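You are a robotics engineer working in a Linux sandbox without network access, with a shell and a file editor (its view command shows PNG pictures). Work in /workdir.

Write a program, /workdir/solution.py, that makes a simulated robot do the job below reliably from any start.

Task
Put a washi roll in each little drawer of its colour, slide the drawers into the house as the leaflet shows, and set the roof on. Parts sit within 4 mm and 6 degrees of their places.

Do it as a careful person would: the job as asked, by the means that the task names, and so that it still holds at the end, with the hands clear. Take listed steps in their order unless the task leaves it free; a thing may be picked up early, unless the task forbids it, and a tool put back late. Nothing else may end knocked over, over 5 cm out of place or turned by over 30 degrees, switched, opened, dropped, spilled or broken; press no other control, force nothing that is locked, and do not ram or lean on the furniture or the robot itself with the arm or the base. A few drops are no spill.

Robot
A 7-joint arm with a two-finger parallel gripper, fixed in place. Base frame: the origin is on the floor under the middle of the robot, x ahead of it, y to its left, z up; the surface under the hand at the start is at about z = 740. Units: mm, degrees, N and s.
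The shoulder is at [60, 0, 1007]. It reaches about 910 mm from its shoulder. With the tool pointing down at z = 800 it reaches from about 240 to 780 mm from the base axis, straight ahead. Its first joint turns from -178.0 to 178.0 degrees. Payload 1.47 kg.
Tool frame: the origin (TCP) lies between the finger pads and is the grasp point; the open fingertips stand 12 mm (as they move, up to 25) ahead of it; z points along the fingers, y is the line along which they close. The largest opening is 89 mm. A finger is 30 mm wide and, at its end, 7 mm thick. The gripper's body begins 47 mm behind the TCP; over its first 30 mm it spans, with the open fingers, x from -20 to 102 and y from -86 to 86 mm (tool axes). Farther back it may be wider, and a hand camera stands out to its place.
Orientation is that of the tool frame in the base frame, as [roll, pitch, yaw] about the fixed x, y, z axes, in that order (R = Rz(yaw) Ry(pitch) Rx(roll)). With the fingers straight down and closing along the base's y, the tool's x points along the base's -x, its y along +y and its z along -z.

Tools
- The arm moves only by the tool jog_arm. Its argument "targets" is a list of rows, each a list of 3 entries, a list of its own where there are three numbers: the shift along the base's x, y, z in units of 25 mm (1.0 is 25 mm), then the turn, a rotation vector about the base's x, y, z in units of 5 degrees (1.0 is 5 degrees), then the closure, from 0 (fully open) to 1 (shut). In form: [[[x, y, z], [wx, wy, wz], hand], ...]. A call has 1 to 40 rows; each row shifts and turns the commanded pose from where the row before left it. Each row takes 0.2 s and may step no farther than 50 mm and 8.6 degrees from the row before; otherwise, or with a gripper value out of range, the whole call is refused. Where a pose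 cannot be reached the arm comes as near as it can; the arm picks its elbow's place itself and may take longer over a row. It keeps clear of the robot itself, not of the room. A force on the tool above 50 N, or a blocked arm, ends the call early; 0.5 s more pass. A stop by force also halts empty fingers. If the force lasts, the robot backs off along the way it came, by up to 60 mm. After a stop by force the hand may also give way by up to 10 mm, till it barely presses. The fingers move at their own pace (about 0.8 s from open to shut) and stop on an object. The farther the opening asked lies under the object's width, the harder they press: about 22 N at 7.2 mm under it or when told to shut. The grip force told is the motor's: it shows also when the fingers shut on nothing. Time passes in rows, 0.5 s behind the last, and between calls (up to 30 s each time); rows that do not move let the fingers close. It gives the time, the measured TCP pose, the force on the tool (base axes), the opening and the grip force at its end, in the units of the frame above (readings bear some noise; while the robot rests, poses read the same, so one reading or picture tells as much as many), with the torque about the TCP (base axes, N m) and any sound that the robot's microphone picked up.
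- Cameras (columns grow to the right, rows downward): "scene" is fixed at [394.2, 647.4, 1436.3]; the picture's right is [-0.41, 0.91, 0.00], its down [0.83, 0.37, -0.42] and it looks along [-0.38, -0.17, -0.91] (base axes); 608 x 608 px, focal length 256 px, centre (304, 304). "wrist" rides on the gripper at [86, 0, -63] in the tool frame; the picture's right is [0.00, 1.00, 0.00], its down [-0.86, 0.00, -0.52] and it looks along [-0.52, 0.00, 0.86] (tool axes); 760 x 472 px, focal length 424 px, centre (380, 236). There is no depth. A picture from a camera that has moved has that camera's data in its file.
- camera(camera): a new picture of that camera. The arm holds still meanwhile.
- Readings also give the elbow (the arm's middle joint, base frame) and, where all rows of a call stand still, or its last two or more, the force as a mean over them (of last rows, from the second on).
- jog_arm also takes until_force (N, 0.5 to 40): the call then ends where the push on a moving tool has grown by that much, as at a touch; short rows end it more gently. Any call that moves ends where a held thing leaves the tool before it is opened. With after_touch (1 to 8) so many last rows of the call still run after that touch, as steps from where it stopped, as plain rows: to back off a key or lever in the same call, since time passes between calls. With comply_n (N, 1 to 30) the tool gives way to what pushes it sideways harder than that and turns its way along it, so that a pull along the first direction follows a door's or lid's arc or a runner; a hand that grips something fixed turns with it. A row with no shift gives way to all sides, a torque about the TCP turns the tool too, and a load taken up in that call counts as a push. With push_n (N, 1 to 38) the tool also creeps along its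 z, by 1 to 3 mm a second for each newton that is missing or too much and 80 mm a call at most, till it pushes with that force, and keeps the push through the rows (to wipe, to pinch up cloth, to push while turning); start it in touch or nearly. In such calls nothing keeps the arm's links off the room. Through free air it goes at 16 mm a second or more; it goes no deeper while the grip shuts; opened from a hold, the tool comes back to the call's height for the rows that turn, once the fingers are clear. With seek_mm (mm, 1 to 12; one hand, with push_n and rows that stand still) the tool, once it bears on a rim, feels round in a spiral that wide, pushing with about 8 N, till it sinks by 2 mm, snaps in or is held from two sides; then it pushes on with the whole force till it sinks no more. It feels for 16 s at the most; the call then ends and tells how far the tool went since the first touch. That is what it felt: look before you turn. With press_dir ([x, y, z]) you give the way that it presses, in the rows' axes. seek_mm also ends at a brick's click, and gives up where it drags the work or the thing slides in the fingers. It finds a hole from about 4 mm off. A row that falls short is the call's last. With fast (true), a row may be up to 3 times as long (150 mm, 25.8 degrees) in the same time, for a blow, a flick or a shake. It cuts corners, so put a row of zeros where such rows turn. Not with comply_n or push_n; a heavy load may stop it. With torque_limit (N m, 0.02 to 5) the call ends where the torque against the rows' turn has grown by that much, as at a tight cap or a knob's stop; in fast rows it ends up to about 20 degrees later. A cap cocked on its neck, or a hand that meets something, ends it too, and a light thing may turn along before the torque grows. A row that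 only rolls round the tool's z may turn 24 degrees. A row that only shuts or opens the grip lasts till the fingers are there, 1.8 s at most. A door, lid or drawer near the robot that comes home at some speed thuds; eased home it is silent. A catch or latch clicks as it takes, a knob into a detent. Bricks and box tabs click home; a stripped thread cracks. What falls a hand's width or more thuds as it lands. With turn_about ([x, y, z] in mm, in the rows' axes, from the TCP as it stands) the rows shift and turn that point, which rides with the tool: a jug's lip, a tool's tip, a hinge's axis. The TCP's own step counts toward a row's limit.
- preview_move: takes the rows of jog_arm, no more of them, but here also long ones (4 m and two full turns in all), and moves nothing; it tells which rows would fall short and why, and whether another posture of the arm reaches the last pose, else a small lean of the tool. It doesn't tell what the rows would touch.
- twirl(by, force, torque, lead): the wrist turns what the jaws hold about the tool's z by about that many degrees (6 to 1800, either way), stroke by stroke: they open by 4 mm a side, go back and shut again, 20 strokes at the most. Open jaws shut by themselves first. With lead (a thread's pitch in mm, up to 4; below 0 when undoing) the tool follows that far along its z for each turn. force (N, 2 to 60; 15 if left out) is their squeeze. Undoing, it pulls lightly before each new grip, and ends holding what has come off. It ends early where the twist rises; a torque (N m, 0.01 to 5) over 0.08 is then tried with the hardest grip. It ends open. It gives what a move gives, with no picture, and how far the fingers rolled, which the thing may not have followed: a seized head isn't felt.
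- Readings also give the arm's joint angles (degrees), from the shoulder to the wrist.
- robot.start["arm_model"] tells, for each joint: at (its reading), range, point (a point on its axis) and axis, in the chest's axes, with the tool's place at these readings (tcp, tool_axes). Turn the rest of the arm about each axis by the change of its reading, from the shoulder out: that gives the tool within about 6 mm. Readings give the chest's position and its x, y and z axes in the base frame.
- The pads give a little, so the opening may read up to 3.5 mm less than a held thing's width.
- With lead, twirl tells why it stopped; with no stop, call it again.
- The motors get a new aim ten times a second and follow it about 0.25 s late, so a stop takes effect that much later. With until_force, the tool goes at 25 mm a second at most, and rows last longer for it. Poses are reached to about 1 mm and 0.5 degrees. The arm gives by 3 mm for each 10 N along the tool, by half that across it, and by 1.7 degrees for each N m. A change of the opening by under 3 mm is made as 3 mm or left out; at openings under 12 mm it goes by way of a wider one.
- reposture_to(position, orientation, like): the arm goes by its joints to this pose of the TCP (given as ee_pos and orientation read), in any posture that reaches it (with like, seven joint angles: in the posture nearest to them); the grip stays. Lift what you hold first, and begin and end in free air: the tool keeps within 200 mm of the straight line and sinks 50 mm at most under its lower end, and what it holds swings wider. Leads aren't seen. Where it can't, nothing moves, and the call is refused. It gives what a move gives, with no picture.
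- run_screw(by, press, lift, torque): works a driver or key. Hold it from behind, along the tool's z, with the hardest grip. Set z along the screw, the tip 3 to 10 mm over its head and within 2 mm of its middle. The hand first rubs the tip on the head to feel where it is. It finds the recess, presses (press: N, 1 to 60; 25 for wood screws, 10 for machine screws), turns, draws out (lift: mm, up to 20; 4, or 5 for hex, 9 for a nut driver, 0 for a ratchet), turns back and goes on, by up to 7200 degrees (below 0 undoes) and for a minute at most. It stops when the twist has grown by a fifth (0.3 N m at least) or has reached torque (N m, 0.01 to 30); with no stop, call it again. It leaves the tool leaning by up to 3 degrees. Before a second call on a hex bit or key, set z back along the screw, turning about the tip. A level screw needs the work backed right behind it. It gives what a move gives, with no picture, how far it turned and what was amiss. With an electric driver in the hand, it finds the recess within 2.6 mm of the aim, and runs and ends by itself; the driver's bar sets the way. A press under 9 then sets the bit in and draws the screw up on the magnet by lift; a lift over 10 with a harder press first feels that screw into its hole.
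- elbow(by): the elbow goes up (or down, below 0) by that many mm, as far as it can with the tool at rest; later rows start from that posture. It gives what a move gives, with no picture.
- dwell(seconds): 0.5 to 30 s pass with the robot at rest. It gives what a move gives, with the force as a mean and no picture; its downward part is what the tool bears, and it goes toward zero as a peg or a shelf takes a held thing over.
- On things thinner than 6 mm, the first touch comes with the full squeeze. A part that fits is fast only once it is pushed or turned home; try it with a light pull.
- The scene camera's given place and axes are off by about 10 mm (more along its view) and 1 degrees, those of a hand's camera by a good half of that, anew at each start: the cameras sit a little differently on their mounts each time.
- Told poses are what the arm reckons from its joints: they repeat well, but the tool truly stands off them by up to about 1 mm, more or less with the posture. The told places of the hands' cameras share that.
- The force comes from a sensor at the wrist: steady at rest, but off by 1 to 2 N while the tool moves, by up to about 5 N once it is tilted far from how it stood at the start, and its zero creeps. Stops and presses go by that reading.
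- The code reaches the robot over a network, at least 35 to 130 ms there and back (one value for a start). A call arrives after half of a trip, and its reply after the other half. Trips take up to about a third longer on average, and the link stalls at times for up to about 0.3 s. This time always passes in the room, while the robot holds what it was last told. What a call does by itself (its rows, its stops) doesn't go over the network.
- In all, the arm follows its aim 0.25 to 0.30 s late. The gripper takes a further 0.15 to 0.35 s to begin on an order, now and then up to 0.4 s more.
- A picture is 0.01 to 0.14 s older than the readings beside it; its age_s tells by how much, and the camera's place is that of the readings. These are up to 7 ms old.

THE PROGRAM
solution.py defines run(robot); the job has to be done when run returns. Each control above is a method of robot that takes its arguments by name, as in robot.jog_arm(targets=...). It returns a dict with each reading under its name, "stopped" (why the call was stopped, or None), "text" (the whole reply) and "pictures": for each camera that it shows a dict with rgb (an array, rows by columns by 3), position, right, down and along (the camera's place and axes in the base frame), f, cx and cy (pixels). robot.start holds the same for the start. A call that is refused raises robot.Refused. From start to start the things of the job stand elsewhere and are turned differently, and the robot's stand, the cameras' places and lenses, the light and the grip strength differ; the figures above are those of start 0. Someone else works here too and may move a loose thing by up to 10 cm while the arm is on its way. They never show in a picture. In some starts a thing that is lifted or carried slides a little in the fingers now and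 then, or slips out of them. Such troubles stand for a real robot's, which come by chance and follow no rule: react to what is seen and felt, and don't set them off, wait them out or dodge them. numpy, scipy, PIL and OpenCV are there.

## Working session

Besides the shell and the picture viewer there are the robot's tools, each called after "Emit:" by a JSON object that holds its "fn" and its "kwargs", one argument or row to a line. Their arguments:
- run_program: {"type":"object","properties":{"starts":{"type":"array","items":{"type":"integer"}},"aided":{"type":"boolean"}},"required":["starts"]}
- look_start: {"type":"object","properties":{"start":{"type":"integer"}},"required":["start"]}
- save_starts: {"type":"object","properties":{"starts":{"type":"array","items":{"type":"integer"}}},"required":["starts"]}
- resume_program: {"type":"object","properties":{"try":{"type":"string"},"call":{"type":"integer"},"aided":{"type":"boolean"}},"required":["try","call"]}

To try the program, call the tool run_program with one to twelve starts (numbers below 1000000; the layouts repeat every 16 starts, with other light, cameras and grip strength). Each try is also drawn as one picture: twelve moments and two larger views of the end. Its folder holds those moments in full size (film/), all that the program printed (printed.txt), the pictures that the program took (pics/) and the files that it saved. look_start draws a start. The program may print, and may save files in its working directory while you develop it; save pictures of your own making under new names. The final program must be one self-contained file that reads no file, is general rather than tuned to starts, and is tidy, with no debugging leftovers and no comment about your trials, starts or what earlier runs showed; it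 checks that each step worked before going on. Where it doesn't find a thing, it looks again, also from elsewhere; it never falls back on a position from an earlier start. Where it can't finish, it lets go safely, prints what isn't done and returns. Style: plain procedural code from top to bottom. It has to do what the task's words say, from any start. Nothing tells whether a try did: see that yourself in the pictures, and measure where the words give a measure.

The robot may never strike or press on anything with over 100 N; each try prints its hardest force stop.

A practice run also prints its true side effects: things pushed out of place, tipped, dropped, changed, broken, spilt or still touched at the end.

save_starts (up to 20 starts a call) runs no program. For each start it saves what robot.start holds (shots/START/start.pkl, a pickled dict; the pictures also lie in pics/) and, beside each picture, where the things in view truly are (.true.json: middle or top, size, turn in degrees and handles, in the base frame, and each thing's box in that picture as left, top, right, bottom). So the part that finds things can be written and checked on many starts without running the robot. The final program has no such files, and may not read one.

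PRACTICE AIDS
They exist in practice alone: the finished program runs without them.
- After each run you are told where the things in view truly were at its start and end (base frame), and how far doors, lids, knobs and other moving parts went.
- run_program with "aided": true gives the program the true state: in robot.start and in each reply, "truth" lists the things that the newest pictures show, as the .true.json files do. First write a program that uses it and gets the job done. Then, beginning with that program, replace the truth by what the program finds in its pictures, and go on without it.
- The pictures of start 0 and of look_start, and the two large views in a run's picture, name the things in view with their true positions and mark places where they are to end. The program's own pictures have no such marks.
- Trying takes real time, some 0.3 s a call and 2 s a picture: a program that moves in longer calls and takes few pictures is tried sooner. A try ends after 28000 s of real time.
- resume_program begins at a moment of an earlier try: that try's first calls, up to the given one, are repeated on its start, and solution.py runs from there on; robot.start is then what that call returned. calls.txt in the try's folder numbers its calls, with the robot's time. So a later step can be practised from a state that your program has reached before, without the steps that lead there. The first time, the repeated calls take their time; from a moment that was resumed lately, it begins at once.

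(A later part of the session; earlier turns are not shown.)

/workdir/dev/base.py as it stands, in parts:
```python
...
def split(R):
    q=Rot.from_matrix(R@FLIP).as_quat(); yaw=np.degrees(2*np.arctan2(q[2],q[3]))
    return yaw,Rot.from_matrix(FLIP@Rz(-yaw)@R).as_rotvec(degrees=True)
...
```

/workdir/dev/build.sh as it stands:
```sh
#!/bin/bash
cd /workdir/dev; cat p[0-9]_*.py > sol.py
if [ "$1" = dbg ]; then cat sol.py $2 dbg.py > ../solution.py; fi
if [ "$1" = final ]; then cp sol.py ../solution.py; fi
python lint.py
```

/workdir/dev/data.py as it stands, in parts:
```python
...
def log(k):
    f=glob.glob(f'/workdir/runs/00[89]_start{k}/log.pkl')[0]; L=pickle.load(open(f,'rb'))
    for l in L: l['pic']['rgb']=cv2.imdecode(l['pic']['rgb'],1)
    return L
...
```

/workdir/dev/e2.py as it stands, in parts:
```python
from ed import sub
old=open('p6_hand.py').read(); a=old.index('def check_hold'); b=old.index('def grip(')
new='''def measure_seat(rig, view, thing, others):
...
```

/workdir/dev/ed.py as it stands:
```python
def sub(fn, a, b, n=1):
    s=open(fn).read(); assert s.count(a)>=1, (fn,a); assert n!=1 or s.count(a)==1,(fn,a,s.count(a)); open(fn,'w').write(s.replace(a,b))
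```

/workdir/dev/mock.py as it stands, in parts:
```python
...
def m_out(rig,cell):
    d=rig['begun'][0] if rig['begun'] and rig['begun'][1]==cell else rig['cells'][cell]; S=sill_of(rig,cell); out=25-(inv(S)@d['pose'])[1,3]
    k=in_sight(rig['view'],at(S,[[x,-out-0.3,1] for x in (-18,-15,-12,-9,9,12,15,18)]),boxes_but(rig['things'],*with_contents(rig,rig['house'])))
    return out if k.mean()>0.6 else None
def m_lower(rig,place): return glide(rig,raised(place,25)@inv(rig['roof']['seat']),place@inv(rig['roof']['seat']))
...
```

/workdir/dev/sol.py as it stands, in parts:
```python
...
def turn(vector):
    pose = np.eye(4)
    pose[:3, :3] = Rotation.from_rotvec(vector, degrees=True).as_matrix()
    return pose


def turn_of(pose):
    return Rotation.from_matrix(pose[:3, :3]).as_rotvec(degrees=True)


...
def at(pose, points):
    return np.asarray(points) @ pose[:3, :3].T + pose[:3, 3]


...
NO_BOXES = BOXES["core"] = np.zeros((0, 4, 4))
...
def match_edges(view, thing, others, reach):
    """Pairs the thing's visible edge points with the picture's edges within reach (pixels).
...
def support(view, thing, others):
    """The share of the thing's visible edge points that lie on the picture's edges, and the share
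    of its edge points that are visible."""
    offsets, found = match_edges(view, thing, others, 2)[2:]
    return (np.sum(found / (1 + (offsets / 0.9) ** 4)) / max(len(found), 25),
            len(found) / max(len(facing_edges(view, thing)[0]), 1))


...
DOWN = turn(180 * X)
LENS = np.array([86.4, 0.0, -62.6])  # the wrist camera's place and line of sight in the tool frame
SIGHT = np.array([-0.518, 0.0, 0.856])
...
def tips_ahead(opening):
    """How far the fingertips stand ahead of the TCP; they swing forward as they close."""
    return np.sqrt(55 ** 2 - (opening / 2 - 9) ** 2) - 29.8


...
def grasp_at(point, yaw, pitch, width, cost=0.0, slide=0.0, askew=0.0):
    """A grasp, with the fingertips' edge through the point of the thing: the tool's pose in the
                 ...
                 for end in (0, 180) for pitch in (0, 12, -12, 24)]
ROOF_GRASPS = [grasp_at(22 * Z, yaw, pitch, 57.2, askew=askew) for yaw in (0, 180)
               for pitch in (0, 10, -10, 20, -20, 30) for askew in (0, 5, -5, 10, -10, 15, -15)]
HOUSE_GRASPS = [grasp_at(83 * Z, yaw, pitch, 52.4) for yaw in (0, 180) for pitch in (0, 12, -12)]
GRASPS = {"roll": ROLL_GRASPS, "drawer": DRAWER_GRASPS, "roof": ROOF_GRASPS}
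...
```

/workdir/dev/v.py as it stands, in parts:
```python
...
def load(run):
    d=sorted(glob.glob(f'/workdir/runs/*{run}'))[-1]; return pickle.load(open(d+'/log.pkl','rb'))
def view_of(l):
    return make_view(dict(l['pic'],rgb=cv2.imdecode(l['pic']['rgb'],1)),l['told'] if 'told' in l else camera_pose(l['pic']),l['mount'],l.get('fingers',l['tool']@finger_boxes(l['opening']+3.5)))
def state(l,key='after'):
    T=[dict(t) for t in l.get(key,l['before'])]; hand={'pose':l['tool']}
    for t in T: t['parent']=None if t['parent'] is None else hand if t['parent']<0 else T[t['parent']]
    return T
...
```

View /workdir/dev/t.png

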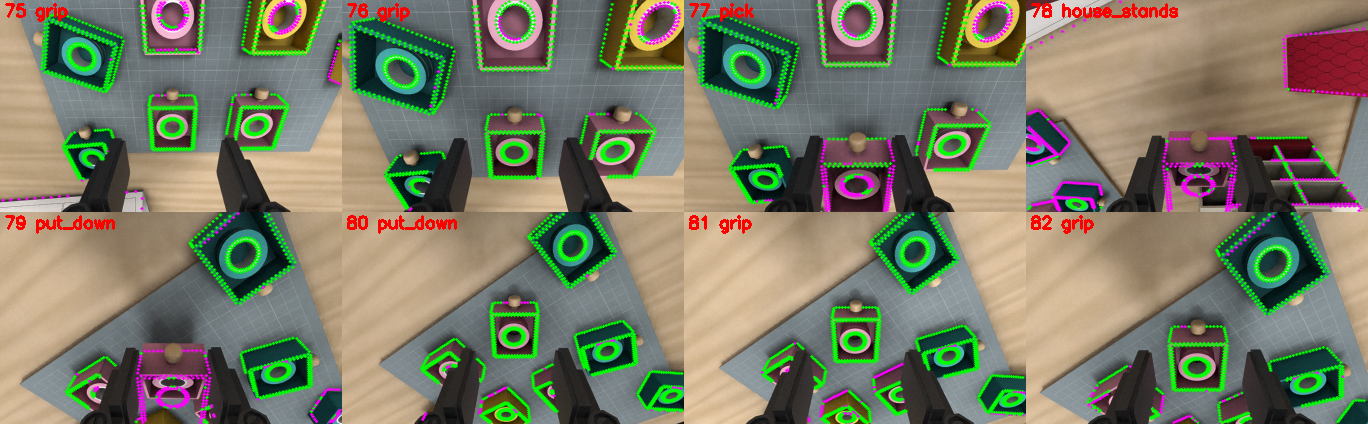

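```bash
cd /workdir/dev; cat > q13.py <<'EOF'
from v import *
import re
for d in sorted(glob.glob('/workdir/runs/0[234][129]_start*')):
    if d.split('/')[-1][:3] not in ('029','031','039','042'): continue
    tr=open(d+'/trace.txt').read().split('\n'); ms=[m for l in tr if (m:=re.match(r'(\d+)-(\d+) lower_roof',l))]
    if not ms: continue
    L=pickle.load(open(d+'/log.pkl','rb'))
    for m in ms:
        i,j=int(m[1]),int(m[2]); T=state(L[j-1]); R=T[2]
        k=max(n for n in range(i) if any(w.startswith('pick') for w in L[n]['where'])); R0=state(L[k],'before')[2]; Rk=state(L[k])[2]
        ch=inv(R0['seat'])@R['seat']; ck=inv(R0['seat'])@Rk['seat']
        v=view_of(L[j-1]); P,n,off,f=match_edges(v,R,NO_BOXES,2); Q=at(inv(R['pose']),P[f])
        Tn=state(L[j]); fin=inv(Tn[1]['pose'])@Tn[2]['pose'] if Tn[2]['pose'] is not None else np.eye(4)
        tl=inv(Tn[1]['pose'])@L[j-1]['tool']@R['seat']
        print(d[-7:],j-i,'pitch',turn_of(DOWN@R['seat']@(turn(180*Z) if (DOWN@R['seat'])[0,0]<0 else np.eye(4)))[1].round(),'pick',ck[:3,3],turn_of(ck),'last',ch[:3,3],turn_of(ch),'eave',(Q[:,2]<0.1).sum(),'ridge',(Q[:,2]>51.4).sum(),'s %.2f'%support(v,R,NO_BOXES)[0],'fin',fin[:3,3])
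EOF
python q13.py
```

```text
start74 1 pitch 9.0 pick [-0.  -0.3 -0.2] [-0.3 -0.2 -0.1] last [-0.1 -0.4  0.3] [-0.2 -0.6 -0.1] eave 28 ridge 0 s 0.70 fin [-0.2 -1.4 89.6]
start75 1 pitch -1.0 pick [0.  0.2 0.4] [ 0.4 -0.1  0.1] last [ 0.   0.1 -4.1] [ 0.1 -0.5  0.1] eave 14 ridge 2 s 0.68 fin [ 0.4 -0.1 88.9]
start76 1 pitch 9.0 pick [-0.7  0.3  1. ] [ 0.2 -0.5 -0.1] last [-0.7  0.3  1. ] [ 0.1 -0.6 -0.1] eave 0 ridge 0 s 0.73 fin [ 0.8 -1.  94.6]
start76 1 pitch 0.0 pick [1.1 0.1 0.3] [-0.3  0.   0.2] last [1.  0.1 0.6] [-0.1  0.5  0.2] eave 14 ridge 6 s 0.76 fin [-0.1 -0.9 89.6]
start77 1 pitch 29.0 pick [ 0.2  0.1 -0.4] [-0.1 -0.7  0.1] last [ 0.3  0.  -0.4] [-0.2 -0.7  0. ] eave 14 ridge 0 s 0.94 fin [-0.7 -0.3 89.5]
start78 3 pitch 2.0 pick [-0.2 -0.2  0.5] [-0.   0.1  0.1] last [-1.3 -0.2  0.8] [-0.2  1.7  0.1] eave 0 ridge 14 s 0.70 fin [ 0.5 -0.4 89.4]
start79 1 pitch 29.0 pick [ 0.   0.4 -0. ] [ 0.4  1.2 -0.1] last [0.  0.4 0. ] [ 0.5  1.2 -0.2] eave 14 ridge 0 s 0.93 fin [ 0.3 -0.8 89.7]
start83 1 pitch 20.0 pick [0.3 0.1 1.1] [-0.3  0.  -0. ] last [0.2 0.1 1.2] [-0.4 -0.1 -0. ] eave 14 ridge 0 s 0.79 fin [ 0.6 -0.6 89.5]
start85 1 pitch 0.0 pick [ 0.2 -0.4  1.7] [-0.4 -0.1 -0.2] last [ 0.2 -0.3  1.7] [-0.3 -0.1 -0. ] eave 0 ridge 14 s 0.87 fin [-0.8 -1.  89.4]
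tart100 1 pitch 1.0 pick [-1.1  0.3  0.3] [ 0.1 -0.4 -0.5] last [-1.1  0.4  0.5] [ 0.2 -0.9 -0.5] eave 14 ridge 0 s 0.72 fin [ 0.3 -0.4 89.2]
tart101 1 pitch -1.0 pick [-0.3  0.1  1. ] [ 0.2  0.7 -0. ] last [-0.3 -0.   0.9] [ 0.   0.8 -0.1] eave 14 ridge 0 s 0.70 fin [ 0.4 -1.2 89.3]
tart102 1 pitch 19.0 pick [ 0.1  0.3 -0.2] [ 0.4 -0.8  0.1] last [-0.1 -0.3 -0.1] [-0.4 -0.8  0.6] eave 13 ridge 0 s 0.73 fin [-0.2 -0.9 89.6]
tart103 1 pitch 10.0 pick [-0.1 -0.2  0.9] [-0.2 -0.4  0.1] last [-0.2 -0.1 -1.5] [-0.1 -0.1  0.2] eave 28 ridge 0 s 0.75 fin [ 0.5 -1.1 89.6]
tart104 1 pitch -1.0 pick [-0.3 -0.   0.4] [-0.1 -0.6  0.2] last [-0.3 -0.   0.4] [-0.  -0.5  0.2] eave 10 ridge 0 s 0.78 fin [-0.5 -1.3 89.8]
tart105 1 pitch -1.0 pick [ 0.3  0.3 -1.2] [ 0.3 -0.9  0.1] last [ 0.3  0.3 -1.3] [ 0.4 -1.   0.1] eave 14 ridge 1 s 0.72 fin [-0.1 -0.9 89.5]
tart106 1 pitch 10.0 pick [-0.1 -0.4  0. ] [-0.4  0.5  0.1] last [-0.1 -0.4  0.2] [-0.7  0.5  0.1] eave 14 ridge 0 s 0.66 fin [ 0.6 -1.2 90. ]
tart107 1 pitch -0.0 pick [-0.4 -0.2 -0.2] [ 0.  -0.1 -0.4] last [-0.4 -0.2 -0.2] [-0.  -0.2 -0.4] eave 14 ridge 0 s 0.87 fin [ 0.6 -0.7 89.6]
start96 1 pitch -0.0 pick [ 0.1 -0.2  0.4] [-0.1 -0.3 -0.1] last [ 0.1 -0.1  0.5] [ 0.  -0.2 -0.1] eave 14 ridge 0 s 0.89 fin [ 0.4 -0.4 89.5]
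start97 1 pitch 19.0 pick [-0.9 -0.   0.3] [ 0.1 -1.2 -0.1] last [-0.2 -0.1  0.7] [ 0.2 -0.9 -0.2] eave 14 ridge 0 s 0.74 fin [ 0.2 -0.7 89.5]
start98 1 pitch 19.0 pick [ 0.7 -3.7  0.2] [-4.6 -0.8 -1.7] last [ 0.7 -3.6  0.2] [-4.5 -0.8 -1.7] eave 14 ridge 0 s 0.82 fin [ 0.  -1.2 89.6]
start99 1 pitch 19.0 pick [ 0.5 -0.3 -0. ] [-0.2 -0.8  0. ] last [ 0.6 -0.2 -0.1] [-0.2 -0.8  0. ] eave 14 ridge 0 s 0.79 fin [ 0.4 -0.6 89.5]
tart110 1 pitch 0.0 pick [-0.1  0.1  0.4] [ 0.   0.1 -0. ] last [-0.2 -0.   0.6] [-0.1  0.  -0.1] eave 28 ridge 0 s 0.71 fin [ 0.6 -0.8 89.7]
tart113 1 pitch 20.0 pick [-0.8  0.1  0.8] [ 0.1 -1.  -0. ] last [-0.2  0.2  1.2] [ 0.5 -0.5 -0.1] eave 14 ridge 0 s 0.75 fin [ 0.7 -0.8 89.8]
tart114 4 pitch 27.0 pick [ 0.3 -4.   0.1] [-4.4 -0.6 -1.7] last [-6.7 -3.  -1.1] [-3.4  7.4 -0.4] eave 14 ridge 0 s 0.81 fin [ 0.4 -1.6 89.9]
tart115 1 pitch 19.0 pick [ 0.2 -0.3 -0. ] [-0.4 -0.8  0.2] last [ 0.1 -0.2 -0.1] [-0.2 -0.8  0.1] eave 14 ridge 0 s 0.87 fin [ 0.2 -0.6 89.3]
tart116 1 pitch -1.0 pick [0.2 0.1 0.2] [-0.   1.   0.1] last [0.2 0.1 0.3] [0.1 0.8 0.1] eave 14 ridge 0 s 0.83 fin [ 0.6 -1.8 89.7]
tart117 1 pitch -1.0 pick [-0.7 -0.1  0.2] [0.1 0.5 0.1] last [-2.4 -0.2 -0.7] [-0.1  0.6 -0. ] eave 7 ridge 0 s 0.77 fin [ 0.  -0.6 90. ]
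tart118 1 pitch 19.0 pick [-0.1  0.7 -0.2] [ 0.6 -0.6 -0.1] last [ 0.1  0.7 -0.2] [ 0.5 -1.1  0.1] eave 14 ridge 0 s 0.67 fin [-0.  -0.7 89.7]
tart119 1 pitch 9.0 pick [ 0.8 -0.1  0.3] [-0.3 -0.5  0.1] last [0.7 0.1 0.3] [-0.1 -0.6 -0. ] eave 14 ridge 0 s 0.77 fin [-0.1 -1.1 89.6]
tart120 1 pitch -1.0 pick [0.4 0.4 0. ] [ 0.4 -1.1  0. ] last [ 1.9 -0.  -0.9] [-0.1 -1.1  0.4] eave 7 ridge 0 s 0.75 fin [-0.6  0.1 89. ]
tart121 3 pitch -1.0 pick [2.5 0.2 0.4] [0.  0.4 0.3] last [ 6.1 -0.1 -1.2] [-0.1 -0.9  0.2] eave 0 ridge 0 s 0.88 fin [-3.9 -0.4 94.2]
tart121 1 pitch -1.0 pick [ 0.2 -0.2  0.1] [-0.3 -1.   0. ] last [ 0.2 -0.3  0.1] [-0.4 -1.   0. ] eave 14 ridge 0 s 0.68 fin [-0.5 -0.3 89.3]
tart122 3 pitch 14.0 pick [-0.1  0.3  0.1] [0.  0.2 0.1] last [-5.1 -0.1  0.8] [-0.5  4.4  0.3] eave 0 ridge 0 s 0.73 fin [ 0.4 -1.5 89.6]
tart123 1 pitch -0.0 pick [ 0.2 -0.  -0.6] [ 0.1 -0.3 -0.1] last [ 0.3  0.4 -3.6] [ 0.6 -0.5 -0.2] eave 14 ridge 0 s 0.88 fin [ 0.1 -0.8 89.6]
tart124 1 pitch 9.0 pick [0.1 0.3 1. ] [ 0.1 -0.2  0.2] last [-1.   0.2  0.9] [ 0.1 -0.9  0.2] eave 14 ridge 0 s 0.81 fin [ 0.1 -0.6 89.7]
tart125 2 pitch 30.0 pick [1.  0.1 0.4] [-0.2  0.2  0.1] last [1.  0.1 0.4] [-0.3  0.1  0.2] eave 14 ridge 0 s 0.91 fin [ 0.6 -0.3 89.5]
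tart126 1 pitch 1.0 pick [ 0.6 -0.4 -0.6] [-0.1 -0.7  0.4] last [0.9 0.1 0. ] [ 0.3  0.6 -0.1] eave 0 ridge 0 s 0.62 fin [ 0.5 -1.6 89.4]
tart127 1 pitch 20.0 pick [-0.1  0.5  0.3] [ 0.  -0.2 -0.2] last [-0.2  0.5  0.1] [ 0.5 -0.1 -0.2] eave 14 ridge 0 s 0.73 fin [ 0.2 -1.4 89.8]
```

```bash
cd /workdir/dev; cat > e5.py <<'EOF'
from ed import sub
sub('p6_hand.py','''ROOF_GRASPS = [grasp_at(22 * Z, yaw, pitch, 57.2, askew=askew) for yaw in (0, 180)
               for pitch in (0, 10, -10, 20, -20, 30) for askew in (0, 5, -5, 10, -10, 15, -15)]
''','''# The roof is taken off its middle where that is needed to keep an eave in the camera's view.
ROOF_GRASPS = [grasp_at(22 * Z, yaw, pitch, 57.2, slide=slide, askew=askew) for yaw in (0, 180)
               for pitch, slide in ((0, 7), (10, 3), (-10, 8), (20, 0), (-20, 8), (30, 0))
               for askew in (0, 5, -5, 10, -10, 15, -15)]
''')
sub('mock.py',"return out if k.mean()>0.6 else None","return (out,0) if k.mean()>0.6 else (np.inf,0)")
EOF
python e5.py; ./build.sh; python - <<'EOF'
from sol import *
for g in ROOF_GRASPS[:42:7]:
    e=max(at(g['seat'],[[76.8,0,0],[-76.8,0,0]]).tolist()); d=np.array(e)-LENS; down=np.array([-0.856,0,-0.518])
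    print(np.round(e),'row',round(236+424*(d@down)/(d@SIGHT)), 'pad corners z',at(g['tool'],[[15,0,tips_ahead(57.2)],[-15,0,tips_ahead(57.2)]]).round(1)[:,[0,2]].tolist())
EOF
(timeout 560 python mock.py 0 32 2 > m0.txt 2>&1 &  timeout 560 python mock.py 1 32 2 > m1.txt 2>&1; wait); cut -c1-110 m0.txt m1.txt | tail -34
```

```text
[70. -0. 44.] row 62 pad corners z [[22.0, 22.0], [-8.0, 22.0]]
[69. -0. 57.] row 58 pad corners z [[17.7, 25.1], [-11.8, 19.9]]
[71. -0. 30.] row 65 pad corners z [[22.7, 18.0], [-6.9, 23.2]]
[65. -0. 69.] row 67 pad corners z [[14.1, 27.1], [-14.1, 16.9]]
[72. -0. 16.] row 77 pad corners z [[21.6, 14.1], [-6.6, 24.4]]
[56. -0. 79.] row 91 pad corners z [[13.0, 29.5], [-13.0, 14.5]]
0 ok h 611,79,-18 t 798 cpu 17 over 3/0/499 least 244 ['room pink roll'] 
2 ok h 514,78,-100 t 792 cpu 17 over 11/0/524 least 244 ['room yellow drawer'] 
4 ok h 474,-29,156 t 905 cpu 62 over 53/248/649 least 178 ['room teal drawer'] {"the teal drawer can't be reac
6 ok h 468,77,-112 t 868 cpu 26 over 17/0/553 least 178 ['room teal drawer', 'room yellow drawer', 'room yello
8 ok h 504,73,139 t 840 cpu 22 over 23/78/664 least 178 ['room pink drawer'] {"the pink drawer can't be taken 
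10 ok h 532,77,-139 t 766 cpu 17 over 0/0/525 least 178  
12 ok h 471,73,65 t 937 cpu 25 over 19/0/861 least 244 ['room yellow drawer', 'room pink drawer'] {"the yellow
14 ok h 493,73,-175 t 802 cpu 25 over 12/0/557 least 178 ['room teal drawer'] {"the teal drawer can't be taken
16 ok h 452,18,45 t 884 cpu 22 over 1/0/675 least 178 ['room pink drawer', 'room pink drawer', 'room pink draw
18 ok h 404,22,115 t 795 cpu 17 over 0/0/631 least 178  
20 ok h 375,45,-93 t 811 cpu 40 over 3/26/581 least 178  {"the yellow drawer can't be reached with its roll.":
22 ok h 427,85,180 t 878 cpu 21 over 3/0/523 least 178 ['room yellow drawer', 'room teal drawer', 'room pink d
24 ok h 562,11,-116 t 802 cpu 18 over 1/0/522 least 178 ['room teal drawer', 'room pink drawer'] 
26 ok h 514,-2,159 t 786 cpu 18 over 7/0/496 least 178 ['room yellow drawer'] 
28 ok h 478,-74,106 t 845 cpu 19 over 0/0/688 least 178 ['shift 15'] 
30 ok h 511,-38,-19 t 876 cpu 18 over 53/0/663 least 178 ['room teal drawer', 'room pink drawer', 'room pink d
1 ok h 565,81,-36 t 791 cpu 18 over 2/0/476 least 178 ['room yellow drawer'] 
3 ok h 576,85,-74 t 801 cpu 18 over 2/0/493 least 178 ['room teal drawer', 'room teal drawer'] 
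5 ok h 442,-33,-163 t 849 cpu 24 over 19/0/595 least 178 ['room teal drawer', 'room yellow drawer'] {"the yell
7 ok h 571,80,-131 t 771 cpu 17 over 10/0/537 least 178  
9 ok h 567,82,-1 t 858 cpu 24 over 10/31/559 least 178 ['room teal drawer'] {"the teal drawer can't be taken a
11 ok h 384,-15,92 t 828 cpu 21 over 0/0/711 least 178  
13 ok h 504,76,74 t 860 cpu 24 over 12/0/713 least 178 ['room yellow drawer'] {"the yellow drawer can't be tak
15 ok h 613,52,-145 t 840 cpu 19 over 2/0/506 least 178 ['shift 42', 'room teal drawer', 'room pink drawer'] 
17 ok h 474,-14,118 t 905 cpu 55 over 0/20/770 least 178 ['room teal drawer'] {"the teal drawer can't be reach
19 ok h 355,52,-83 t 879 cpu 60 over 23/95/626 least 178 ['room yellow drawer'] {"the yellow drawer can't be r
21 ok h 514,-34,21 t 838 cpu 21 over 10/38/704 least 178  
23 ok h 524,-58,-108 t 834 cpu 17 over 0/0/606 least 178 ['room yellow drawer', 'room pink drawer'] 
25 ok h 347,17,-125 t 778 cpu 19 over 0/0/497 least 178 ['room teal drawer'] 
27 ok h 526,32,-124 t 810 cpu 17 over 7/0/583 least 244 ['room pink drawer'] 
29 ok h 465,-86,-83 t 773 cpu 17 over 0/0/535 least 178  
31 ok h 628,97,-26 t 872 cpu 21 over 19/0/488 least 178 ['room yellow roll', 'room pink drawer', 'room teal dr
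```

```bash
cd /workdir/dev; grep -vc " ok " m0.txt m1.txt; ./build.sh dbg; mkdir -p old7; cp p*.py old7/
```

```text
m0.txt:0
m1.txt:0
```

Emit:
{"fn": "run_program", "kwargs": {
  "starts": [128,129,130,131,137,138,140,141,142,143]
}}

```text
start 128: the program ran to its end; ended at 1081 s after 617 calls; force stops 0; side effects: none; picture: runs/043_start128/film.png
truly, at the start (base frame, mm): drawer house middle [172.0, 600.0, 789.0], turned -29.0 degrees; teal matchbox tray middle [-209.0, 467.0, 757.0], turned 111.0 degrees; teal washi roll middle [477.0, 493.0, 753.0], turned 105.0 degrees; yellow matchbox tray middle [-4.0, 496.0, 757.0], turned 176.0 degrees; yellow washi roll middle [432.0, 406.0, 751.0], turned 91.0 degrees; pink matchbox tray middle [-96.0, 646.0, 757.0], turned -1.0 degrees; pink washi roll middle [530.0, 625.0, 753.0], turned -95.0 degrees; yellow matchbox tray middle [-248.0, 543.0, 757.0], turned 79.0 degrees; yellow washi roll middle [368.0, 595.0, 753.0], turned 124.0 degrees; pink matchbox tray middle [-176.0, 647.0, 757.0], turned -1.0 degrees; pink washi roll middle [563.0, 441.0, 753.0], turned -111.0 degrees; teal matchbox tray middle [-118.0, 448.0, 757.0], turned -83.0 degrees; teal washi roll middle [539.0, 492.0, 753.0], turned -170.0 degrees; pink matchbox tray middle [-98.0, 551.0, 757.0], turned -1.0 degrees; pink washi roll middle [495.0, 403.0, 751.0], turned -106.0 degrees; teal matchbox tray middle [-16.0, 403.0, 757.0], turned 107.0 degrees
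truly, at the end (base frame, mm): drawer house middle [173.0, 607.0, 789.0], turned -28.0 degrees; teal matchbox tray middle [170.0, 601.0, 815.0], turned -28.0 degrees; yellow matchbox tray middle [170.0, 601.0, 765.0], turned -28.0 degrees; pink matchbox tray middle [170.0, 600.0, 790.0], turned -28.0 degrees; yellow matchbox tray middle [210.0, 579.0, 815.0], turned -28.0 degrees; pink matchbox tray middle [130.0, 622.0, 815.0], turned -28.0 degrees; teal matchbox tray middle [210.0, 580.0, 790.0], turned -28.0 degrees; pink matchbox tray middle [209.0, 580.0, 765.0], turned -28.0 degrees; teal matchbox tray middle [129.0, 621.0, 765.0], turned -27.0 degrees; yellow matchbox tray middle [130.0, 622.0, 790.0], turned -28.0 degrees; card roof middle [173.0, 607.0, 856.0], turned 152.0 degrees; drawer house parts board middle [-118.0, 551.0, 743.0], turned -1.0 degrees; drawer house parts board middle [438.0, 565.0, 743.0], turned -2.0 degrees; drawer house leaflet middle [192.0, 878.0, 873.0], turned 0.0 degrees
Done: the drawers are filled and in the house, and the roof is on.
pictures 166 real 747

start 129: the program ran to its end; ended at 1097 s after 622 calls; force stops 0; side effects: none; picture: runs/043_start129/film.png
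truly, at the start (base frame, mm): drawer house middle [147.0, 558.0, 789.0], turned -45.0 degrees; teal matchbox tray middle [-143.0, 422.0, 757.0], turned 178.0 degrees; yellow matchbox tray middle [10.0, 494.0, 757.0], turned -65.0 degrees; pink matchbox tray middle [-92.0, 601.0, 757.0], turned 43.0 degrees; yellow matchbox tray middle [-85.0, 427.0, 757.0], turned 1.0 degrees; yellow washi roll middle [615.0, 439.0, 753.0], turned -171.0 degrees; pink matchbox tray middle [-178.0, 593.0, 757.0], turned -86.0 degrees; teal matchbox tray middle [-9.0, 658.0, 757.0], turned 93.0 degrees; pink matchbox tray middle [-79.0, 504.0, 757.0], turned 9.0 degrees; pink washi roll middle [568.0, 345.0, 751.0], turned 161.0 degrees; teal matchbox tray middle [3.0, 383.0, 757.0], turned -42.0 degrees; teal washi roll middle [486.0, 359.0, 753.0], turned 111.0 degrees; yellow matchbox tray middle [-159.0, 503.0, 757.0], turned 114.0 degrees; yellow washi roll middle [624.0, 369.0, 753.0], turned 157.0 degrees
truly, at the end (base frame, mm): drawer house middle [161.0, 572.0, 789.0], turned -46.0 degrees; teal matchbox tray middle [155.0, 567.0, 815.0], turned -46.0 degrees; yellow matchbox tray middle [155.0, 566.0, 765.0], turned -46.0 degrees; pink matchbox tray middle [155.0, 567.0, 790.0], turned -46.0 degrees; yellow matchbox tray middle [188.0, 535.0, 815.0], turned -46.0 degrees; pink matchbox tray middle [124.0, 598.0, 815.0], turned -46.0 degrees; teal matchbox tray middle [186.0, 534.0, 790.0], turned -46.0 degrees; pink matchbox tray middle [187.0, 534.0, 765.0], turned -47.0 degrees; teal matchbox tray middle [124.0, 598.0, 765.0], turned -46.0 degrees; yellow matchbox tray middle [125.0, 599.0, 790.0], turned -46.0 degrees; card roof middle [161.0, 572.0, 856.0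], turned -46.0 degrees; drawer house parts board middle [-106.0, 522.0, 743.0], turned 1.0 degrees; drawer house leaflet middle [180.0, 798.0, 873.0], turned 0.0 degrees
Done: the drawers are filled and in the house, and the roof is on.
pictures 165 real 758

start 130: the program ran to its end; ended at 1106 s after 607 calls; force stops 0; side effects: none; picture: runs/043_start130/film.png
truly, at the start (base frame, mm): drawer house middle [163.0, 504.0, 789.0], turned -112.0 degrees; teal matchbox tray middle [-215.0, 390.0, 757.0], turned -29.0 degrees; teal washi roll middle [360.0, 386.0, 752.0], turned 33.0 degrees; yellow matchbox tray middle [51.0, 496.0, 757.0], turned 117.0 degrees; yellow washi roll middle [422.0, 553.0, 753.0], turned 89.0 degrees; pink matchbox tray middle [-71.0, 600.0, 757.0], turned 0.0 degrees; pink washi roll middle [540.0, 532.0, 753.0], turned -5.0 degrees; yellow matchbox tray middle [-80.0, 361.0, 757.0], turned -95.0 degrees; yellow washi roll middle [628.0, 585.0, 753.0], turned 121.0 degrees; pink matchbox tray middle [-151.0, 600.0, 757.0], turned 0.0 degrees; pink washi roll middle [629.0, 366.0, 753.0], turned 49.0 degrees; teal matchbox tray middle [-225.0, 513.0, 757.0], turned 80.0 degrees; teal washi roll middle [488.0, 425.0, 753.0], turned 8.0 degrees; pink matchbox tray middle [-71.0, 505.0, 757.0], turned 0.0 degrees; pink washi roll middle [386.0, 463.0, 753.0], turned -31.0 degrees; teal matchbox tray middle [1.0, 393.0, 757.0], turned -152.0 degrees
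truly, at the end (base frame, mm): drawer house middle [174.0, 501.0, 789.0], turned -110.0 degrees; teal matchbox tray middle [168.0, 504.0, 815.0], turned -110.0 degrees; yellow matchbox tray middle [152.0, 462.0, 815.0], turned -110.0 degrees; pink matchbox tray middle [167.0, 504.0, 790.0], turned -111.0 degrees; yellow matchbox tray middle [167.0, 504.0, 765.0], turned -111.0 degrees; pink matchbox tray middle [183.0, 547.0, 815.0], turned -110.0 degrees; teal matchbox tray middle [151.0, 462.0, 790.0], turned -111.0 degrees; pink matchbox tray middle [152.0, 462.0, 765.0], turned -111.0 degrees; teal matchbox tray middle [183.0, 546.0, 765.0], turned -111.0 degrees; yellow matchbox tray middle [183.0, 546.0, 790.0], turned -110.0 degrees; card roof middle [174.0, 501.0, 856.0], turned 70.0 degrees; drawer house parts board middle [-91.0, 506.0, 743.0], turned 0.0 degrees; drawer house leaflet middle [174.0, 796.0, 873.0], turned 0.0 degrees
Done: the drawers are filled and in the house, and the roof is on.
pictures 163 real 765

start 131: the program ran to its end; ended at 1185 s after 677 calls; force stops 0; side effects: none; picture: runs/043_start131/film.png
truly, at the start (base frame, mm): drawer house middle [110.0, 574.0, 789.0], turned -78.0 degrees; teal matchbox tray middle [-247.0, 415.0, 757.0], turned -45.0 degrees; teal washi roll middle [319.0, 417.0, 753.0], turned 90.0 degrees; yellow matchbox tray middle [-26.0, 602.0, 757.0], turned 72.0 degrees; yellow washi roll middle [311.0, 549.0, 751.0], turned -143.0 degrees; pink matchbox tray middle [-126.0, 636.0, 757.0], turned -94.0 degrees; pink washi roll middle [588.0, 615.0, 753.0], turned 117.0 degrees; yellow matchbox tray middle [-156.0, 452.0, 757.0], turned 164.0 degrees; yellow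 washi roll middle [377.0, 410.0, 753.0], turned -124.0 degrees; pink matchbox tray middle [-225.0, 639.0, 757.0], turned -35.0 degrees; pink washi roll middle [568.0, 485.0, 753.0], turned 9.0 degrees; teal matchbox tray middle [6.0, 699.0, 756.0], turned 134.0 degrees; teal washi roll middle [337.0, 614.0, 753.0], turned 93.0 degrees; pink matchbox tray middle [-116.0, 564.0, 757.0], turned 1.0 degrees; pink washi roll middle [587.0, 423.0, 753.0], turned -77.0 degrees; teal matchbox tray middle [-35.0, 415.0, 757.0], turned 75.0 degrees
truly, at the end (base frame, mm): drawer house middle [122.0, 577.0, 789.0], turned -77.0 degrees; teal matchbox tray middle [125.0, 532.0, 790.0], turned -77.0 degrees; yellow matchbox tray middle [126.0, 532.0, 815.0], turned -77.0 degrees; pink matchbox tray middle [115.0, 576.0, 790.0], turned -76.0 degrees; yellow matchbox tray middle [114.0, 576.0, 765.0], turned -77.0 degrees; pink matchbox tray middle [105.0, 620.0, 815.0], turned -76.0 degrees; teal matchbox tray middle [115.0, 576.0, 815.0], turned -77.0 degrees; pink matchbox tray middle [124.0, 532.0, 765.0], turned -77.0 degrees; teal matchbox tray middle [104.0, 620.0, 765.0], turned -76.0 degrees; yellow matchbox tray middle [104.0, 620.0, 790.0], turned -77.0 degrees; card roof middle [122.0, 577.0, 856.0], turned -76.0 degrees; drawer house parts board middle [-136.0, 564.0, 743.0], turned 1.0 degrees; drawer house leaflet middle [167.0, 885.0, 873.0], turned 4.0 degrees
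[24] Trouble: the yellow roll slipped out of the fingers.
[35] Trouble: the teal roll slipped out of the fingers.
[40] Trouble: the teal roll slipped out of the fingers.
Done: the drawers are filled and in the house, and the roof is on.
pictures 182 real 791

start 137: the program ran to its end; ended at 1207 s after 661 calls; force stops 0; side effects: none; picture: runs/043_start137/film.png
truly, at the start (base frame, mm): drawer house middle [133.0, 562.0, 789.0], turned -8.0 degrees; teal matchbox tray middle [-213.0, 390.0, 757.0], turned 9.0 degrees; teal washi roll middle [511.0, 463.0, 753.0], turned -108.0 degrees; yellow matchbox tray middle [-58.0, 586.0, 757.0], turned 35.0 degrees; pink matchbox tray middle [-166.0, 590.0, 757.0], turned 9.0 degrees; pink washi roll middle [529.0, 355.0, 753.0], turned -112.0 degrees; yellow matchbox tray middle [-297.0, 492.0, 757.0], turned 16.0 degrees; pink matchbox tray middle [-245.0, 577.0, 757.0], turned 9.0 degrees; pink washi roll middle [358.0, 460.0, 753.0], turned 5.0 degrees; teal matchbox tray middle [-48.0, 381.0, 757.0], turned 74.0 degrees; teal washi roll middle [326.0, 369.0, 753.0], turned 90.0 degrees; pink matchbox tray middle [-150.0, 496.0, 757.0], turned 9.0 degrees; pink washi roll middle [445.0, 426.0, 753.0], turned -52.0 degrees; teal matchbox tray middle [-289.0, 356.0, 757.0], turned -81.0 degrees; yellow matchbox tray middle [-229.0, 483.0, 757.0], turned 9.0 degrees; yellow washi roll middle [379.0, 346.0, 753.0], turned 41.0 degrees
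truly, at the end (base frame, mm): drawer house middle [134.0, 571.0, 789.0], turned -4.0 degrees; teal matchbox tray middle [179.0, 561.0, 790.0], turned -5.0 degrees; yellow matchbox tray middle [134.0, 565.0, 765.0], turned -4.0 degrees; pink matchbox tray middle [134.0, 565.0, 790.0], turned -3.0 degrees; pink washi roll middle [90.0, 572.0, 814.0], turned -34.0 degrees; yellow matchbox tray middle [179.0, 562.0, 815.0], turned -4.0 degrees; pink matchbox tray middle [89.0, 565.0, 815.0], turned -4.0 degrees; teal matchbox tray middle [89.0, 567.0, 765.0], turned -4.0 degrees; pink matchbox tray middle [179.0, 562.0, 765.0], turned -4.0 degrees; teal matchbox tray middle [134.0, 565.0, 815.0], turned -4.0 degrees; yellow matchbox tray middle [89.0, 567.0, 790.0], turned -4.0 degrees; card roof middle [134.0, 572.0, 856.0], turned 176.0 degrees; drawer house parts board middle [414.0, 471.0, 743.0], turned 0.0 degrees; drawer house parts board middle [-170.0, 494.0, 743.0], turned 9.0 degrees; drawer house leaflet middle [120.0, 820.0, 873.0], turned 7.0 degrees
[32] Trouble: the pink roll isn't where it was.
[161] Trouble: there is no house under the roof.
[170] Trouble: there is no house under the roof.
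Done: the drawers are filled and in the house, and the roof is on.
pictures 179 real 812

start 138: the program ran to its end; ended at 1056 s after 613 calls; force stops 0; side effects: none; picture: runs/043_start138/film.png
truly, at the start (base frame, mm): drawer house middle [179.0, 518.0, 789.0], turned -151.0 degrees; teal matchbox tray middle [-176.0, 373.0, 757.0], turned -94.0 degrees; teal washi roll middle [469.0, 344.0, 753.0], turned -154.0 degrees; yellow matchbox tray middle [32.0, 464.0, 757.0], turned -9.0 degrees; yellow washi roll middle [567.0, 530.0, 753.0], turned -173.0 degrees; pink matchbox tray middle [-65.0, 566.0, 757.0], turned 63.0 degrees; pink washi roll middle [477.0, 428.0, 753.0], turned 142.0 degrees; yellow matchbox tray middle [-237.0, 470.0, 756.0], turned -177.0 degrees; yellow washi roll middle [631.0, 370.0, 753.0], turned 114.0 degrees; pink matchbox tray middle [-144.0, 590.0, 757.0], turned -4.0 degrees; pink washi roll middle [571.0, 411.0, 753.0], turned -112.0 degrees; teal matchbox tray middle [30.0, 622.0, 757.0], turned -174.0 degrees; teal washi roll middle [388.0, 644.0, 751.0], turned -104.0 degrees; pink matchbox tray middle [-81.0, 471.0, 757.0], turned -55.0 degrees; pink washi roll middle [369.0, 478.0, 751.0], turned -114.0 degrees; teal matchbox tray middle [5.0, 373.0, 757.0], turned 131.0 degrees
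truly, at the end (base frame, mm): drawer house middle [187.0, 508.0, 789.0], turned -153.0 degrees; teal matchbox tray middle [184.0, 515.0, 815.0], turned -153.0 degrees; yellow matchbox tray middle [184.0, 515.0, 765.0], turned -153.0 degrees; pink matchbox tray middle [144.0, 494.0, 765.0], turned -153.0 degrees; yellow matchbox tray middle [144.0, 495.0, 815.0], turned -153.0 degrees; pink matchbox tray middle [225.0, 535.0, 815.0], turned -153.0 degrees; teal matchbox tray middle [224.0, 536.0, 765.0], turned -153.0 degrees; pink matchbox tray middle [184.0, 514.0, 790.0], turned -153.0 degrees; teal matchbox tray middle [144.0, 495.0, 790.0], turned -153.0 degrees; yellow matchbox tray middle [225.0, 534.0, 790.0], turned -153.0 degrees; card roof middle [187.0, 509.0, 856.0], turned 27.0 degrees; drawer house leaflet middle [261.0, 817.0, 873.0], turned -10.0 degrees; drawer house parts board middle [-90.0, 492.0, 743.0], turned -4.0 degrees
[56] Trouble: the pink roll slipped out of the fingers.
Done: the drawers are filled and in the house, and the roof is on.
pictures 164 real 737

start 140: the program ran to its end; ended at 1270 s after 739 calls; force stops 0; side effects: none; picture: runs/043_start140/film.png
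truly, at the start (base frame, mm): drawer house middle [198.0, 451.0, 789.0], turned 48.0 degrees; teal matchbox tray middle [-262.0, 290.0, 756.0], turned 10.0 degrees; teal washi roll middle [555.0, 497.0, 753.0], turned 92.0 degrees; yellow matchbox tray middle [-112.0, 306.0, 757.0], turned 45.0 degrees; yellow washi roll middle [328.0, 609.0, 752.0], turned 150.0 degrees; pink matchbox tray middle [-125.0, 543.0, 757.0], turned 1.0 degrees; pink washi roll middle [323.0, 464.0, 753.0], turned 78.0 degrees; yellow matchbox tray middle [-290.0, 384.0, 756.0], turned -11.0 degrees; yellow washi roll middle [314.0, 533.0, 753.0], turned -88.0 degrees; pink matchbox tray middle [-205.0, 543.0, 757.0], turned 1.0 degrees; pink washi roll middle [513.0, 303.0, 752.0], turned 84.0 degrees; teal matchbox tray middle [-20.0, 548.0, 757.0], turned 68.0 degrees; teal washi roll middle [529.0, 396.0, 753.0], turned 105.0 degrees; pink matchbox tray middle [-124.0, 448.0, 757.0], turned 1.0 degrees; pink washi roll middle [454.0, 334.0, 753.0], turned -95.0 degrees; teal matchbox tray middle [2.0, 352.0, 756.0], turned -3.0 degrees
truly, at the end (base frame, mm): drawer house middle [194.0, 455.0, 789.0], turned 49.0 degrees; teal matchbox tray middle [200.0, 451.0, 815.0], turned 49.0 degrees; yellow matchbox tray middle [229.0, 486.0, 815.0], turned 49.0 degrees; pink matchbox tray middle [199.0, 452.0, 790.0], turned 49.0 degrees; yellow matchbox tray middle [169.0, 417.0, 790.0], turned 49.0 degrees; pink matchbox tray middle [170.0, 417.0, 815.0], turned 49.0 degrees; teal matchbox tray middle [229.0, 485.0, 790.0], turned 48.0 degrees; pink matchbox tray middle [229.0, 485.0, 765.0], turned 49.0 degrees; teal matchbox tray middle [170.0, 417.0, 765.0], turned 49.0 degrees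; yellow matchbox tray middle [199.0, 451.0, 765.0], turned 49.0 degrees; card roof middle [194.0, 456.0, 856.0], turned -131.0 degrees; drawer house parts board middle [441.0, 457.0, 743.0], turned 2.0 degrees; drawer house leaflet middle [148.0, 751.0, 873.0], turned -2.0 degrees
[78] Trouble: the yellow drawer can't be taken as it lies.
[141] Trouble: the yellow drawer can't be taken as it lies.
Done: the drawers are filled and in the house, and the roof is on.
pictures 162 real 937

start 141: the program ran to its end; ended at 1265 s after 679 calls; force stops 0; side effects: none; picture: runs/043_start141/film.png
truly, at the start (base frame, mm): drawer house middle [186.0, 488.0, 789.0], turned 59.0 degrees; yellow matchbox tray middle [-32.0, 315.0, 757.0], turned 48.0 degrees; yellow washi roll middle [566.0, 289.0, 751.0], turned -150.0 degrees; pink washi roll middle [403.0, 291.0, 751.0], turned 153.0 degrees; yellow matchbox tray middle [-130.0, 356.0, 757.0], turned -172.0 degrees; yellow washi roll middle [342.0, 406.0, 753.0], turned -60.0 degrees; pink washi roll middle [585.0, 375.0, 753.0], turned -61.0 degrees; teal washi roll middle [346.0, 341.0, 753.0], turned 161.0 degrees; pink matchbox tray middle [-45.0, 457.0, 757.0], turned 3.0 degrees; pink washi roll middle [609.0, 448.0, 753.0], turned -106.0 degrees; teal matchbox tray middle [30.0, 406.0, 757.0], turned -97.0 degrees; teal washi roll middle [410.0, 388.0, 753.0], turned 72.0 degrees; yellow matchbox tray middle [-138.0, 437.0, 757.0], turned -4.0 degrees; yellow washi roll middle [492.0, 343.0, 753.0], turned -34.0 degrees; card roof middle [518.0, 597.0, 772.0], turned 107.0 degrees
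truly, at the end (base frame, mm): drawer house middle [180.0, 494.0, 789.0], turned 61.0 degrees; teal matchbox tray middle [185.0, 490.0, 815.0], turned 62.0 degrees; yellow matchbox tray middle [185.0, 491.0, 765.0], turned 61.0 degrees; pink matchbox tray middle [187.0, 490.0, 790.0], turned 61.0 degrees; yellow matchbox tray middle [207.0, 530.0, 815.0], turned 62.0 degrees; pink matchbox tray middle [164.0, 451.0, 815.0], turned 61.0 degrees; teal matchbox tray middle [207.0, 530.0, 790.0], turned 61.0 degrees; pink matchbox tray middle [207.0, 530.0, 765.0], turned 62.0 degrees; teal matchbox tray middle [164.0, 451.0, 765.0], turned 62.0 degrees; yellow matchbox tray middle [164.0, 451.0, 790.0], turned 61.0 degrees; card roof middle [179.0, 495.0, 856.0], turned 61.0 degrees; drawer house parts board middle [465.0, 449.0, 743.0], turned -1.0 degrees; drawer house leaflet middle [229.0, 794.0, 873.0], turned 8.0 degrees; drawer house parts board middle [-65.0, 456.0, 743.0], turned 3.0 degrees
[58] Trouble: the pink roll slipped out of the fingers.
[145] Trouble: the house can't be reached with the drawer.
[169] Trouble: the roof slipped out of the fingers.
Done: the drawers are filled and in the house, and the roof is on.
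pictures 177 real 879

start 142: the program ran to its end; ended at 1056 s after 614 calls; force stops 0; side effects: none; picture: runs/043_start142/film.png
truly, at the start (base frame, mm): drawer house middle [200.0, 473.0, 789.0], turned 168.0 degrees; teal matchbox tray middle [-240.0, 325.0, 757.0], turned -27.0 degrees; teal washi roll middle [578.0, 319.0, 753.0], turned 30.0 degrees; yellow matchbox tray middle [-39.0, 510.0, 757.0], turned -173.0 degrees; yellow washi roll middle [478.0, 288.0, 751.0], turned 178.0 degrees; pink matchbox tray middle [-120.0, 543.0, 757.0], turned 0.0 degrees; pink washi roll middle [505.0, 573.0, 753.0], turned -45.0 degrees; yellow matchbox tray middle [-150.0, 315.0, 757.0], turned -160.0 degrees; yellow washi roll middle [354.0, 423.0, 753.0], turned -33.0 degrees; pink matchbox tray middle [-210.0, 543.0, 757.0], turned 132.0 degrees; pink washi roll middle [362.0, 345.0, 753.0], turned 78.0 degrees; teal matchbox tray middle [-17.0, 600.0, 757.0], turned -70.0 degrees; teal washi roll middle [583.0, 430.0, 753.0], turned -116.0 degrees; pink matchbox tray middle [-99.0, 437.0, 757.0], turned -177.0 degrees; pink washi roll middle [559.0, 497.0, 753.0], turned 154.0 degrees; teal matchbox tray middle [-39.0, 314.0, 757.0], turned 13.0 degrees
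truly, at the end (base frame, mm): drawer house middle [201.0, 467.0, 789.0], turned 169.0 degrees; teal matchbox tray middle [203.0, 473.0, 815.0], turned 169.0 degrees; yellow matchbox tray middle [203.0, 474.0, 765.0], turned 169.0 degrees; pink matchbox tray middle [202.0, 474.0, 790.0], turned 169.0 degrees; yellow matchbox tray middle [246.0, 464.0, 790.0], turned 169.0 degrees; pink matchbox tray middle [247.0, 464.0, 815.0], turned 169.0 degrees; teal matchbox tray middle [247.0, 464.0, 765.0], turned 169.0 degrees; pink matchbox tray middle [158.0, 482.0, 765.0], turned 168.0 degrees; teal matchbox tray middle [158.0, 482.0, 790.0], turned 169.0 degrees; yellow matchbox tray middle [158.0, 481.0, 815.0], turned 169.0 degrees; card roof middle [201.0, 466.0, 856.0], turned 169.0 degrees; drawer house leaflet middle [171.0, 774.0, 873.0], turned -4.0 degrees; drawer house parts board middle [456.0, 446.0, 743.0], turned -1.0 degrees; drawer house parts board middle [-140.0, 448.0, 743.0], turned 0.0 degrees
[39] Trouble: the yellow roll slipped out of the fingers.
Done: the drawers are filled and in the house, and the roof is on.
pictures 164 real 728

start 143: the program ran to its end; ended at 1166 s after 661 calls; force stops 0; side effects: none; picture: runs/043_start143/film.png
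truly, at the start (base frame, mm): drawer house middle [434.0, 486.0, 789.0], turned 178.0 degrees; teal matchbox tray middle [84.0, 542.0, 756.0], turned 29.0 degrees; teal washi roll middle [731.0, 110.0, 753.0], turned -34.0 degrees; yellow matchbox tray middle [289.0, 520.0, 757.0], turned -140.0 degrees; yellow washi roll middle [630.0, 48.0, 753.0], turned 31.0 degrees; pink matchbox tray middle [298.0, 681.0, 757.0], turned -45.0 degrees; pink washi roll middle [710.0, 177.0, 753.0], turned -48.0 degrees; yellow matchbox tray middle [82.0, 677.0, 757.0], turned -133.0 degrees; yellow washi roll middle [522.0, 182.0, 753.0], turned -119.0 degrees; pink matchbox tray middle [241.0, 737.0, 757.0], turned -45.0 degrees; pink washi roll middle [640.0, 363.0, 753.0], turned -145.0 degrees; teal matchbox tray middle [376.0, 633.0, 757.0], turned 177.0 degrees; teal washi roll middle [534.0, 319.0, 751.0], turned 124.0 degrees; pink matchbox tray middle [231.0, 613.0, 757.0], turned -45.0 degrees; pink washi roll middle [579.0, 279.0, 753.0], turned 123.0 degrees; teal matchbox tray middle [198.0, 490.0, 757.0], turned 116.0 degrees
truly, at the end (base frame, mm): drawer house middle [409.0, 450.0, 789.0], turned -164.0 degrees; teal matchbox tray middle [364.0, 445.0, 790.0], turned -164.0 degrees; yellow matchbox tray middle [407.0, 457.0, 765.0], turned -164.0 degrees; pink matchbox tray middle [407.0, 457.0, 790.0], turned -164.0 degrees; yellow matchbox tray middle [364.0, 445.0, 815.0], turned -164.0 degrees; pink matchbox tray middle [450.0, 469.0, 815.0], turned -164.0 degrees; teal matchbox tray middle [407.0, 457.0, 815.0], turned -164.0 degrees; pink matchbox tray middle [364.0, 444.0, 765.0], turned -164.0 degrees; teal matchbox tray middle [451.0, 469.0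, 765.0], turned -164.0 degrees; yellow matchbox tray middle [450.0, 470.0, 790.0], turned -164.0 degrees; card roof middle [408.0, 451.0, 856.0], turned 16.0 degrees; drawer house parts board middle [217.0, 628.0, 743.0], turned -45.0 degrees; drawer house leaflet middle [618.0, 672.0, 873.0], turned -48.0 degrees
[19] Trouble: the teal roll isn't where it was.
[170] Trouble: the roof isn't where it was.
Done: the drawers are filled and in the house, and the roof is on.
pictures 177 real 772
```

```bash
cd /workdir/dev; python v.py 043_start137 list 154-178 | cut -c1-150; python v.py 043_start137 155-166 sc=0.45 nc=4 marks=1; tail -12 ../runs/043_start137/calls.txt | head -3
```

```text
154 1048.5 look:939<house_stands:1393<g:1721<face_cell:1497 [497  82 919 176   0 -12] o 0.0 f [-0.1, 0.2, 0.0]
155 1050.4 look:939<house_stands:1393<g:1721<face_cell:1497 [471  82 923 176   0 -12] o 0.0 f [-0.2, 0.2, -0.1]
156 1062.0 look:939<grip:1173<pick:1190<set_roof:1591 [683  65 854  69   1   0] o 71.3 f [-0.4, -0.2, 0.1]
157 1063.6 look:939<grip:1173<pick:1190<set_roof:1591 [682  65 853  68   0  -1] o 71.3 f [-0.4, 0.1, -0.1]
158 1072.2 check_hold:1156<pick:1194<set_roof:1591<g:1721 [682  65 827  69   0  -1] o 55.9 f [-0.3, 0.0, -0.2]
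159 1078.8 check_hold:1156<house_stands:1393<g:1721<set_roof:1597 [461  81 904  85   0  -1] o 55.9 f [-0.4, 0.1, -0.5]
160 1082.1 check_hold:1156<lower_roof:1575<g:1721<set_roof:1601 [576  82 900  86   0  -2] o 55.9 f [-0.2, 0.1, -0.2]
161 1094.2 look:939<put_down:1228<g:1721<recover:1625 [528  58 831   0   0  -2] o 55.9 f [-0.5, 0.0, -0.1]
162 1101.2 look:939<put_down:1234<g:1721<recover:1625 [528  58 839   0   0  -2] o 65.1 f [-0.6, 0.1, -0.1]
163 1107.1 look:939<house_stands:1393<g:1721<face_cell:1497 [470  82 923 176   0 -12] o 65.1 f [-0.3, 0.2, 0.1]
164 1115.7 look:939<grip:1173<pick:1190<set_roof:1591 [526  58 854  -1   1   1] o 71.3 f [-0.5, -0.1, 0.1]
165 1117.6 look:939<grip:1173<pick:1190<set_roof:1591 [527  58 853   0   0  -1] o 71.3 f [-0.5, 0.0, 0.3]
166 1126.2 check_hold:1156<pick:1194<set_roof:1591<g:1721 [527  58 826   0   0  -1] o 55.9 f [-0.4, 0.1, -0.5]
167 1131.8 check_hold:1156<house_stands:1393<g:1721<set_roof:1597 [461  81 904  86   0  -1] o 55.9 f [-0.7, 0.1, -0.3]
168 1135.0 check_hold:1156<lower_roof:1575<g:1721<set_roof:1601 [575  82 898  87   0  -2] o 55.9 f [-0.5, 0.1, -0.4]
169 1141.0 check_hold:1156<lower_roof:1575<g:1721<set_roof:1601 [575  82 887  87   0  -1] o 55.9 f [-0.7, -0.1, -0.2]
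170 1153.3 look:939<put_down:1228<g:1721<recover:1625 [528  58 831   0   0  -2] o 55.9 f [-0.5, 0.1, -0.2]
171 1160.2 look:939<put_down:1234<g:1721<recover:1625 [528  58 838   0   0  -2] o 65.1 f [-0.6, 0.1, 0.0]
172 1166.2 look:939<house_stands:1393<g:1721<face_cell:1497 [470  82 924 177   0 -12] o 65.1 f [-0.5, 0.1, 0.0]
173 1174.5 look:939<grip:1173<pick:1190<set_roof:1591 [528  58 854   0   0  -1] o 71.3 f [-0.7, 0.0, 0.1]
174 1176.0 look:939<grip:1173<pick:1190<set_roof:1591 [528  58 853   0   0  -1] o 71.3 f [-0.6, 0.1, 0.3]
175 1184.6 check_hold:1156<pick:1194<set_roof:1591<g:1721 [529  58 826   0   0  -1] o 55.9 f [-0.4, 0.2, -0.3]
176 1190.2 check_hold:1156<house_stands:1393<g:1721<set_roof:1597 [464  81 904  85   0  -1] o 55.9 f [-0.6, 0.3, -0.4]
177 1193.5 check_hold:1156<lower_roof:1575<g:1721<set_roof:1601 [578  82 898  86   0  -1] o 55.9 f [-0.7, 0.0, -0.2]
178 1206.8 look:939<house_stands:1393<g:1721<face_cell:1497 [459  82 962 176   0 -12] o 65.1 f [-0.3, 0.1, 0.1]
650 1184.9 s preview_move
651 1190.2 s jog_arm
652 1190.3 s camera
```

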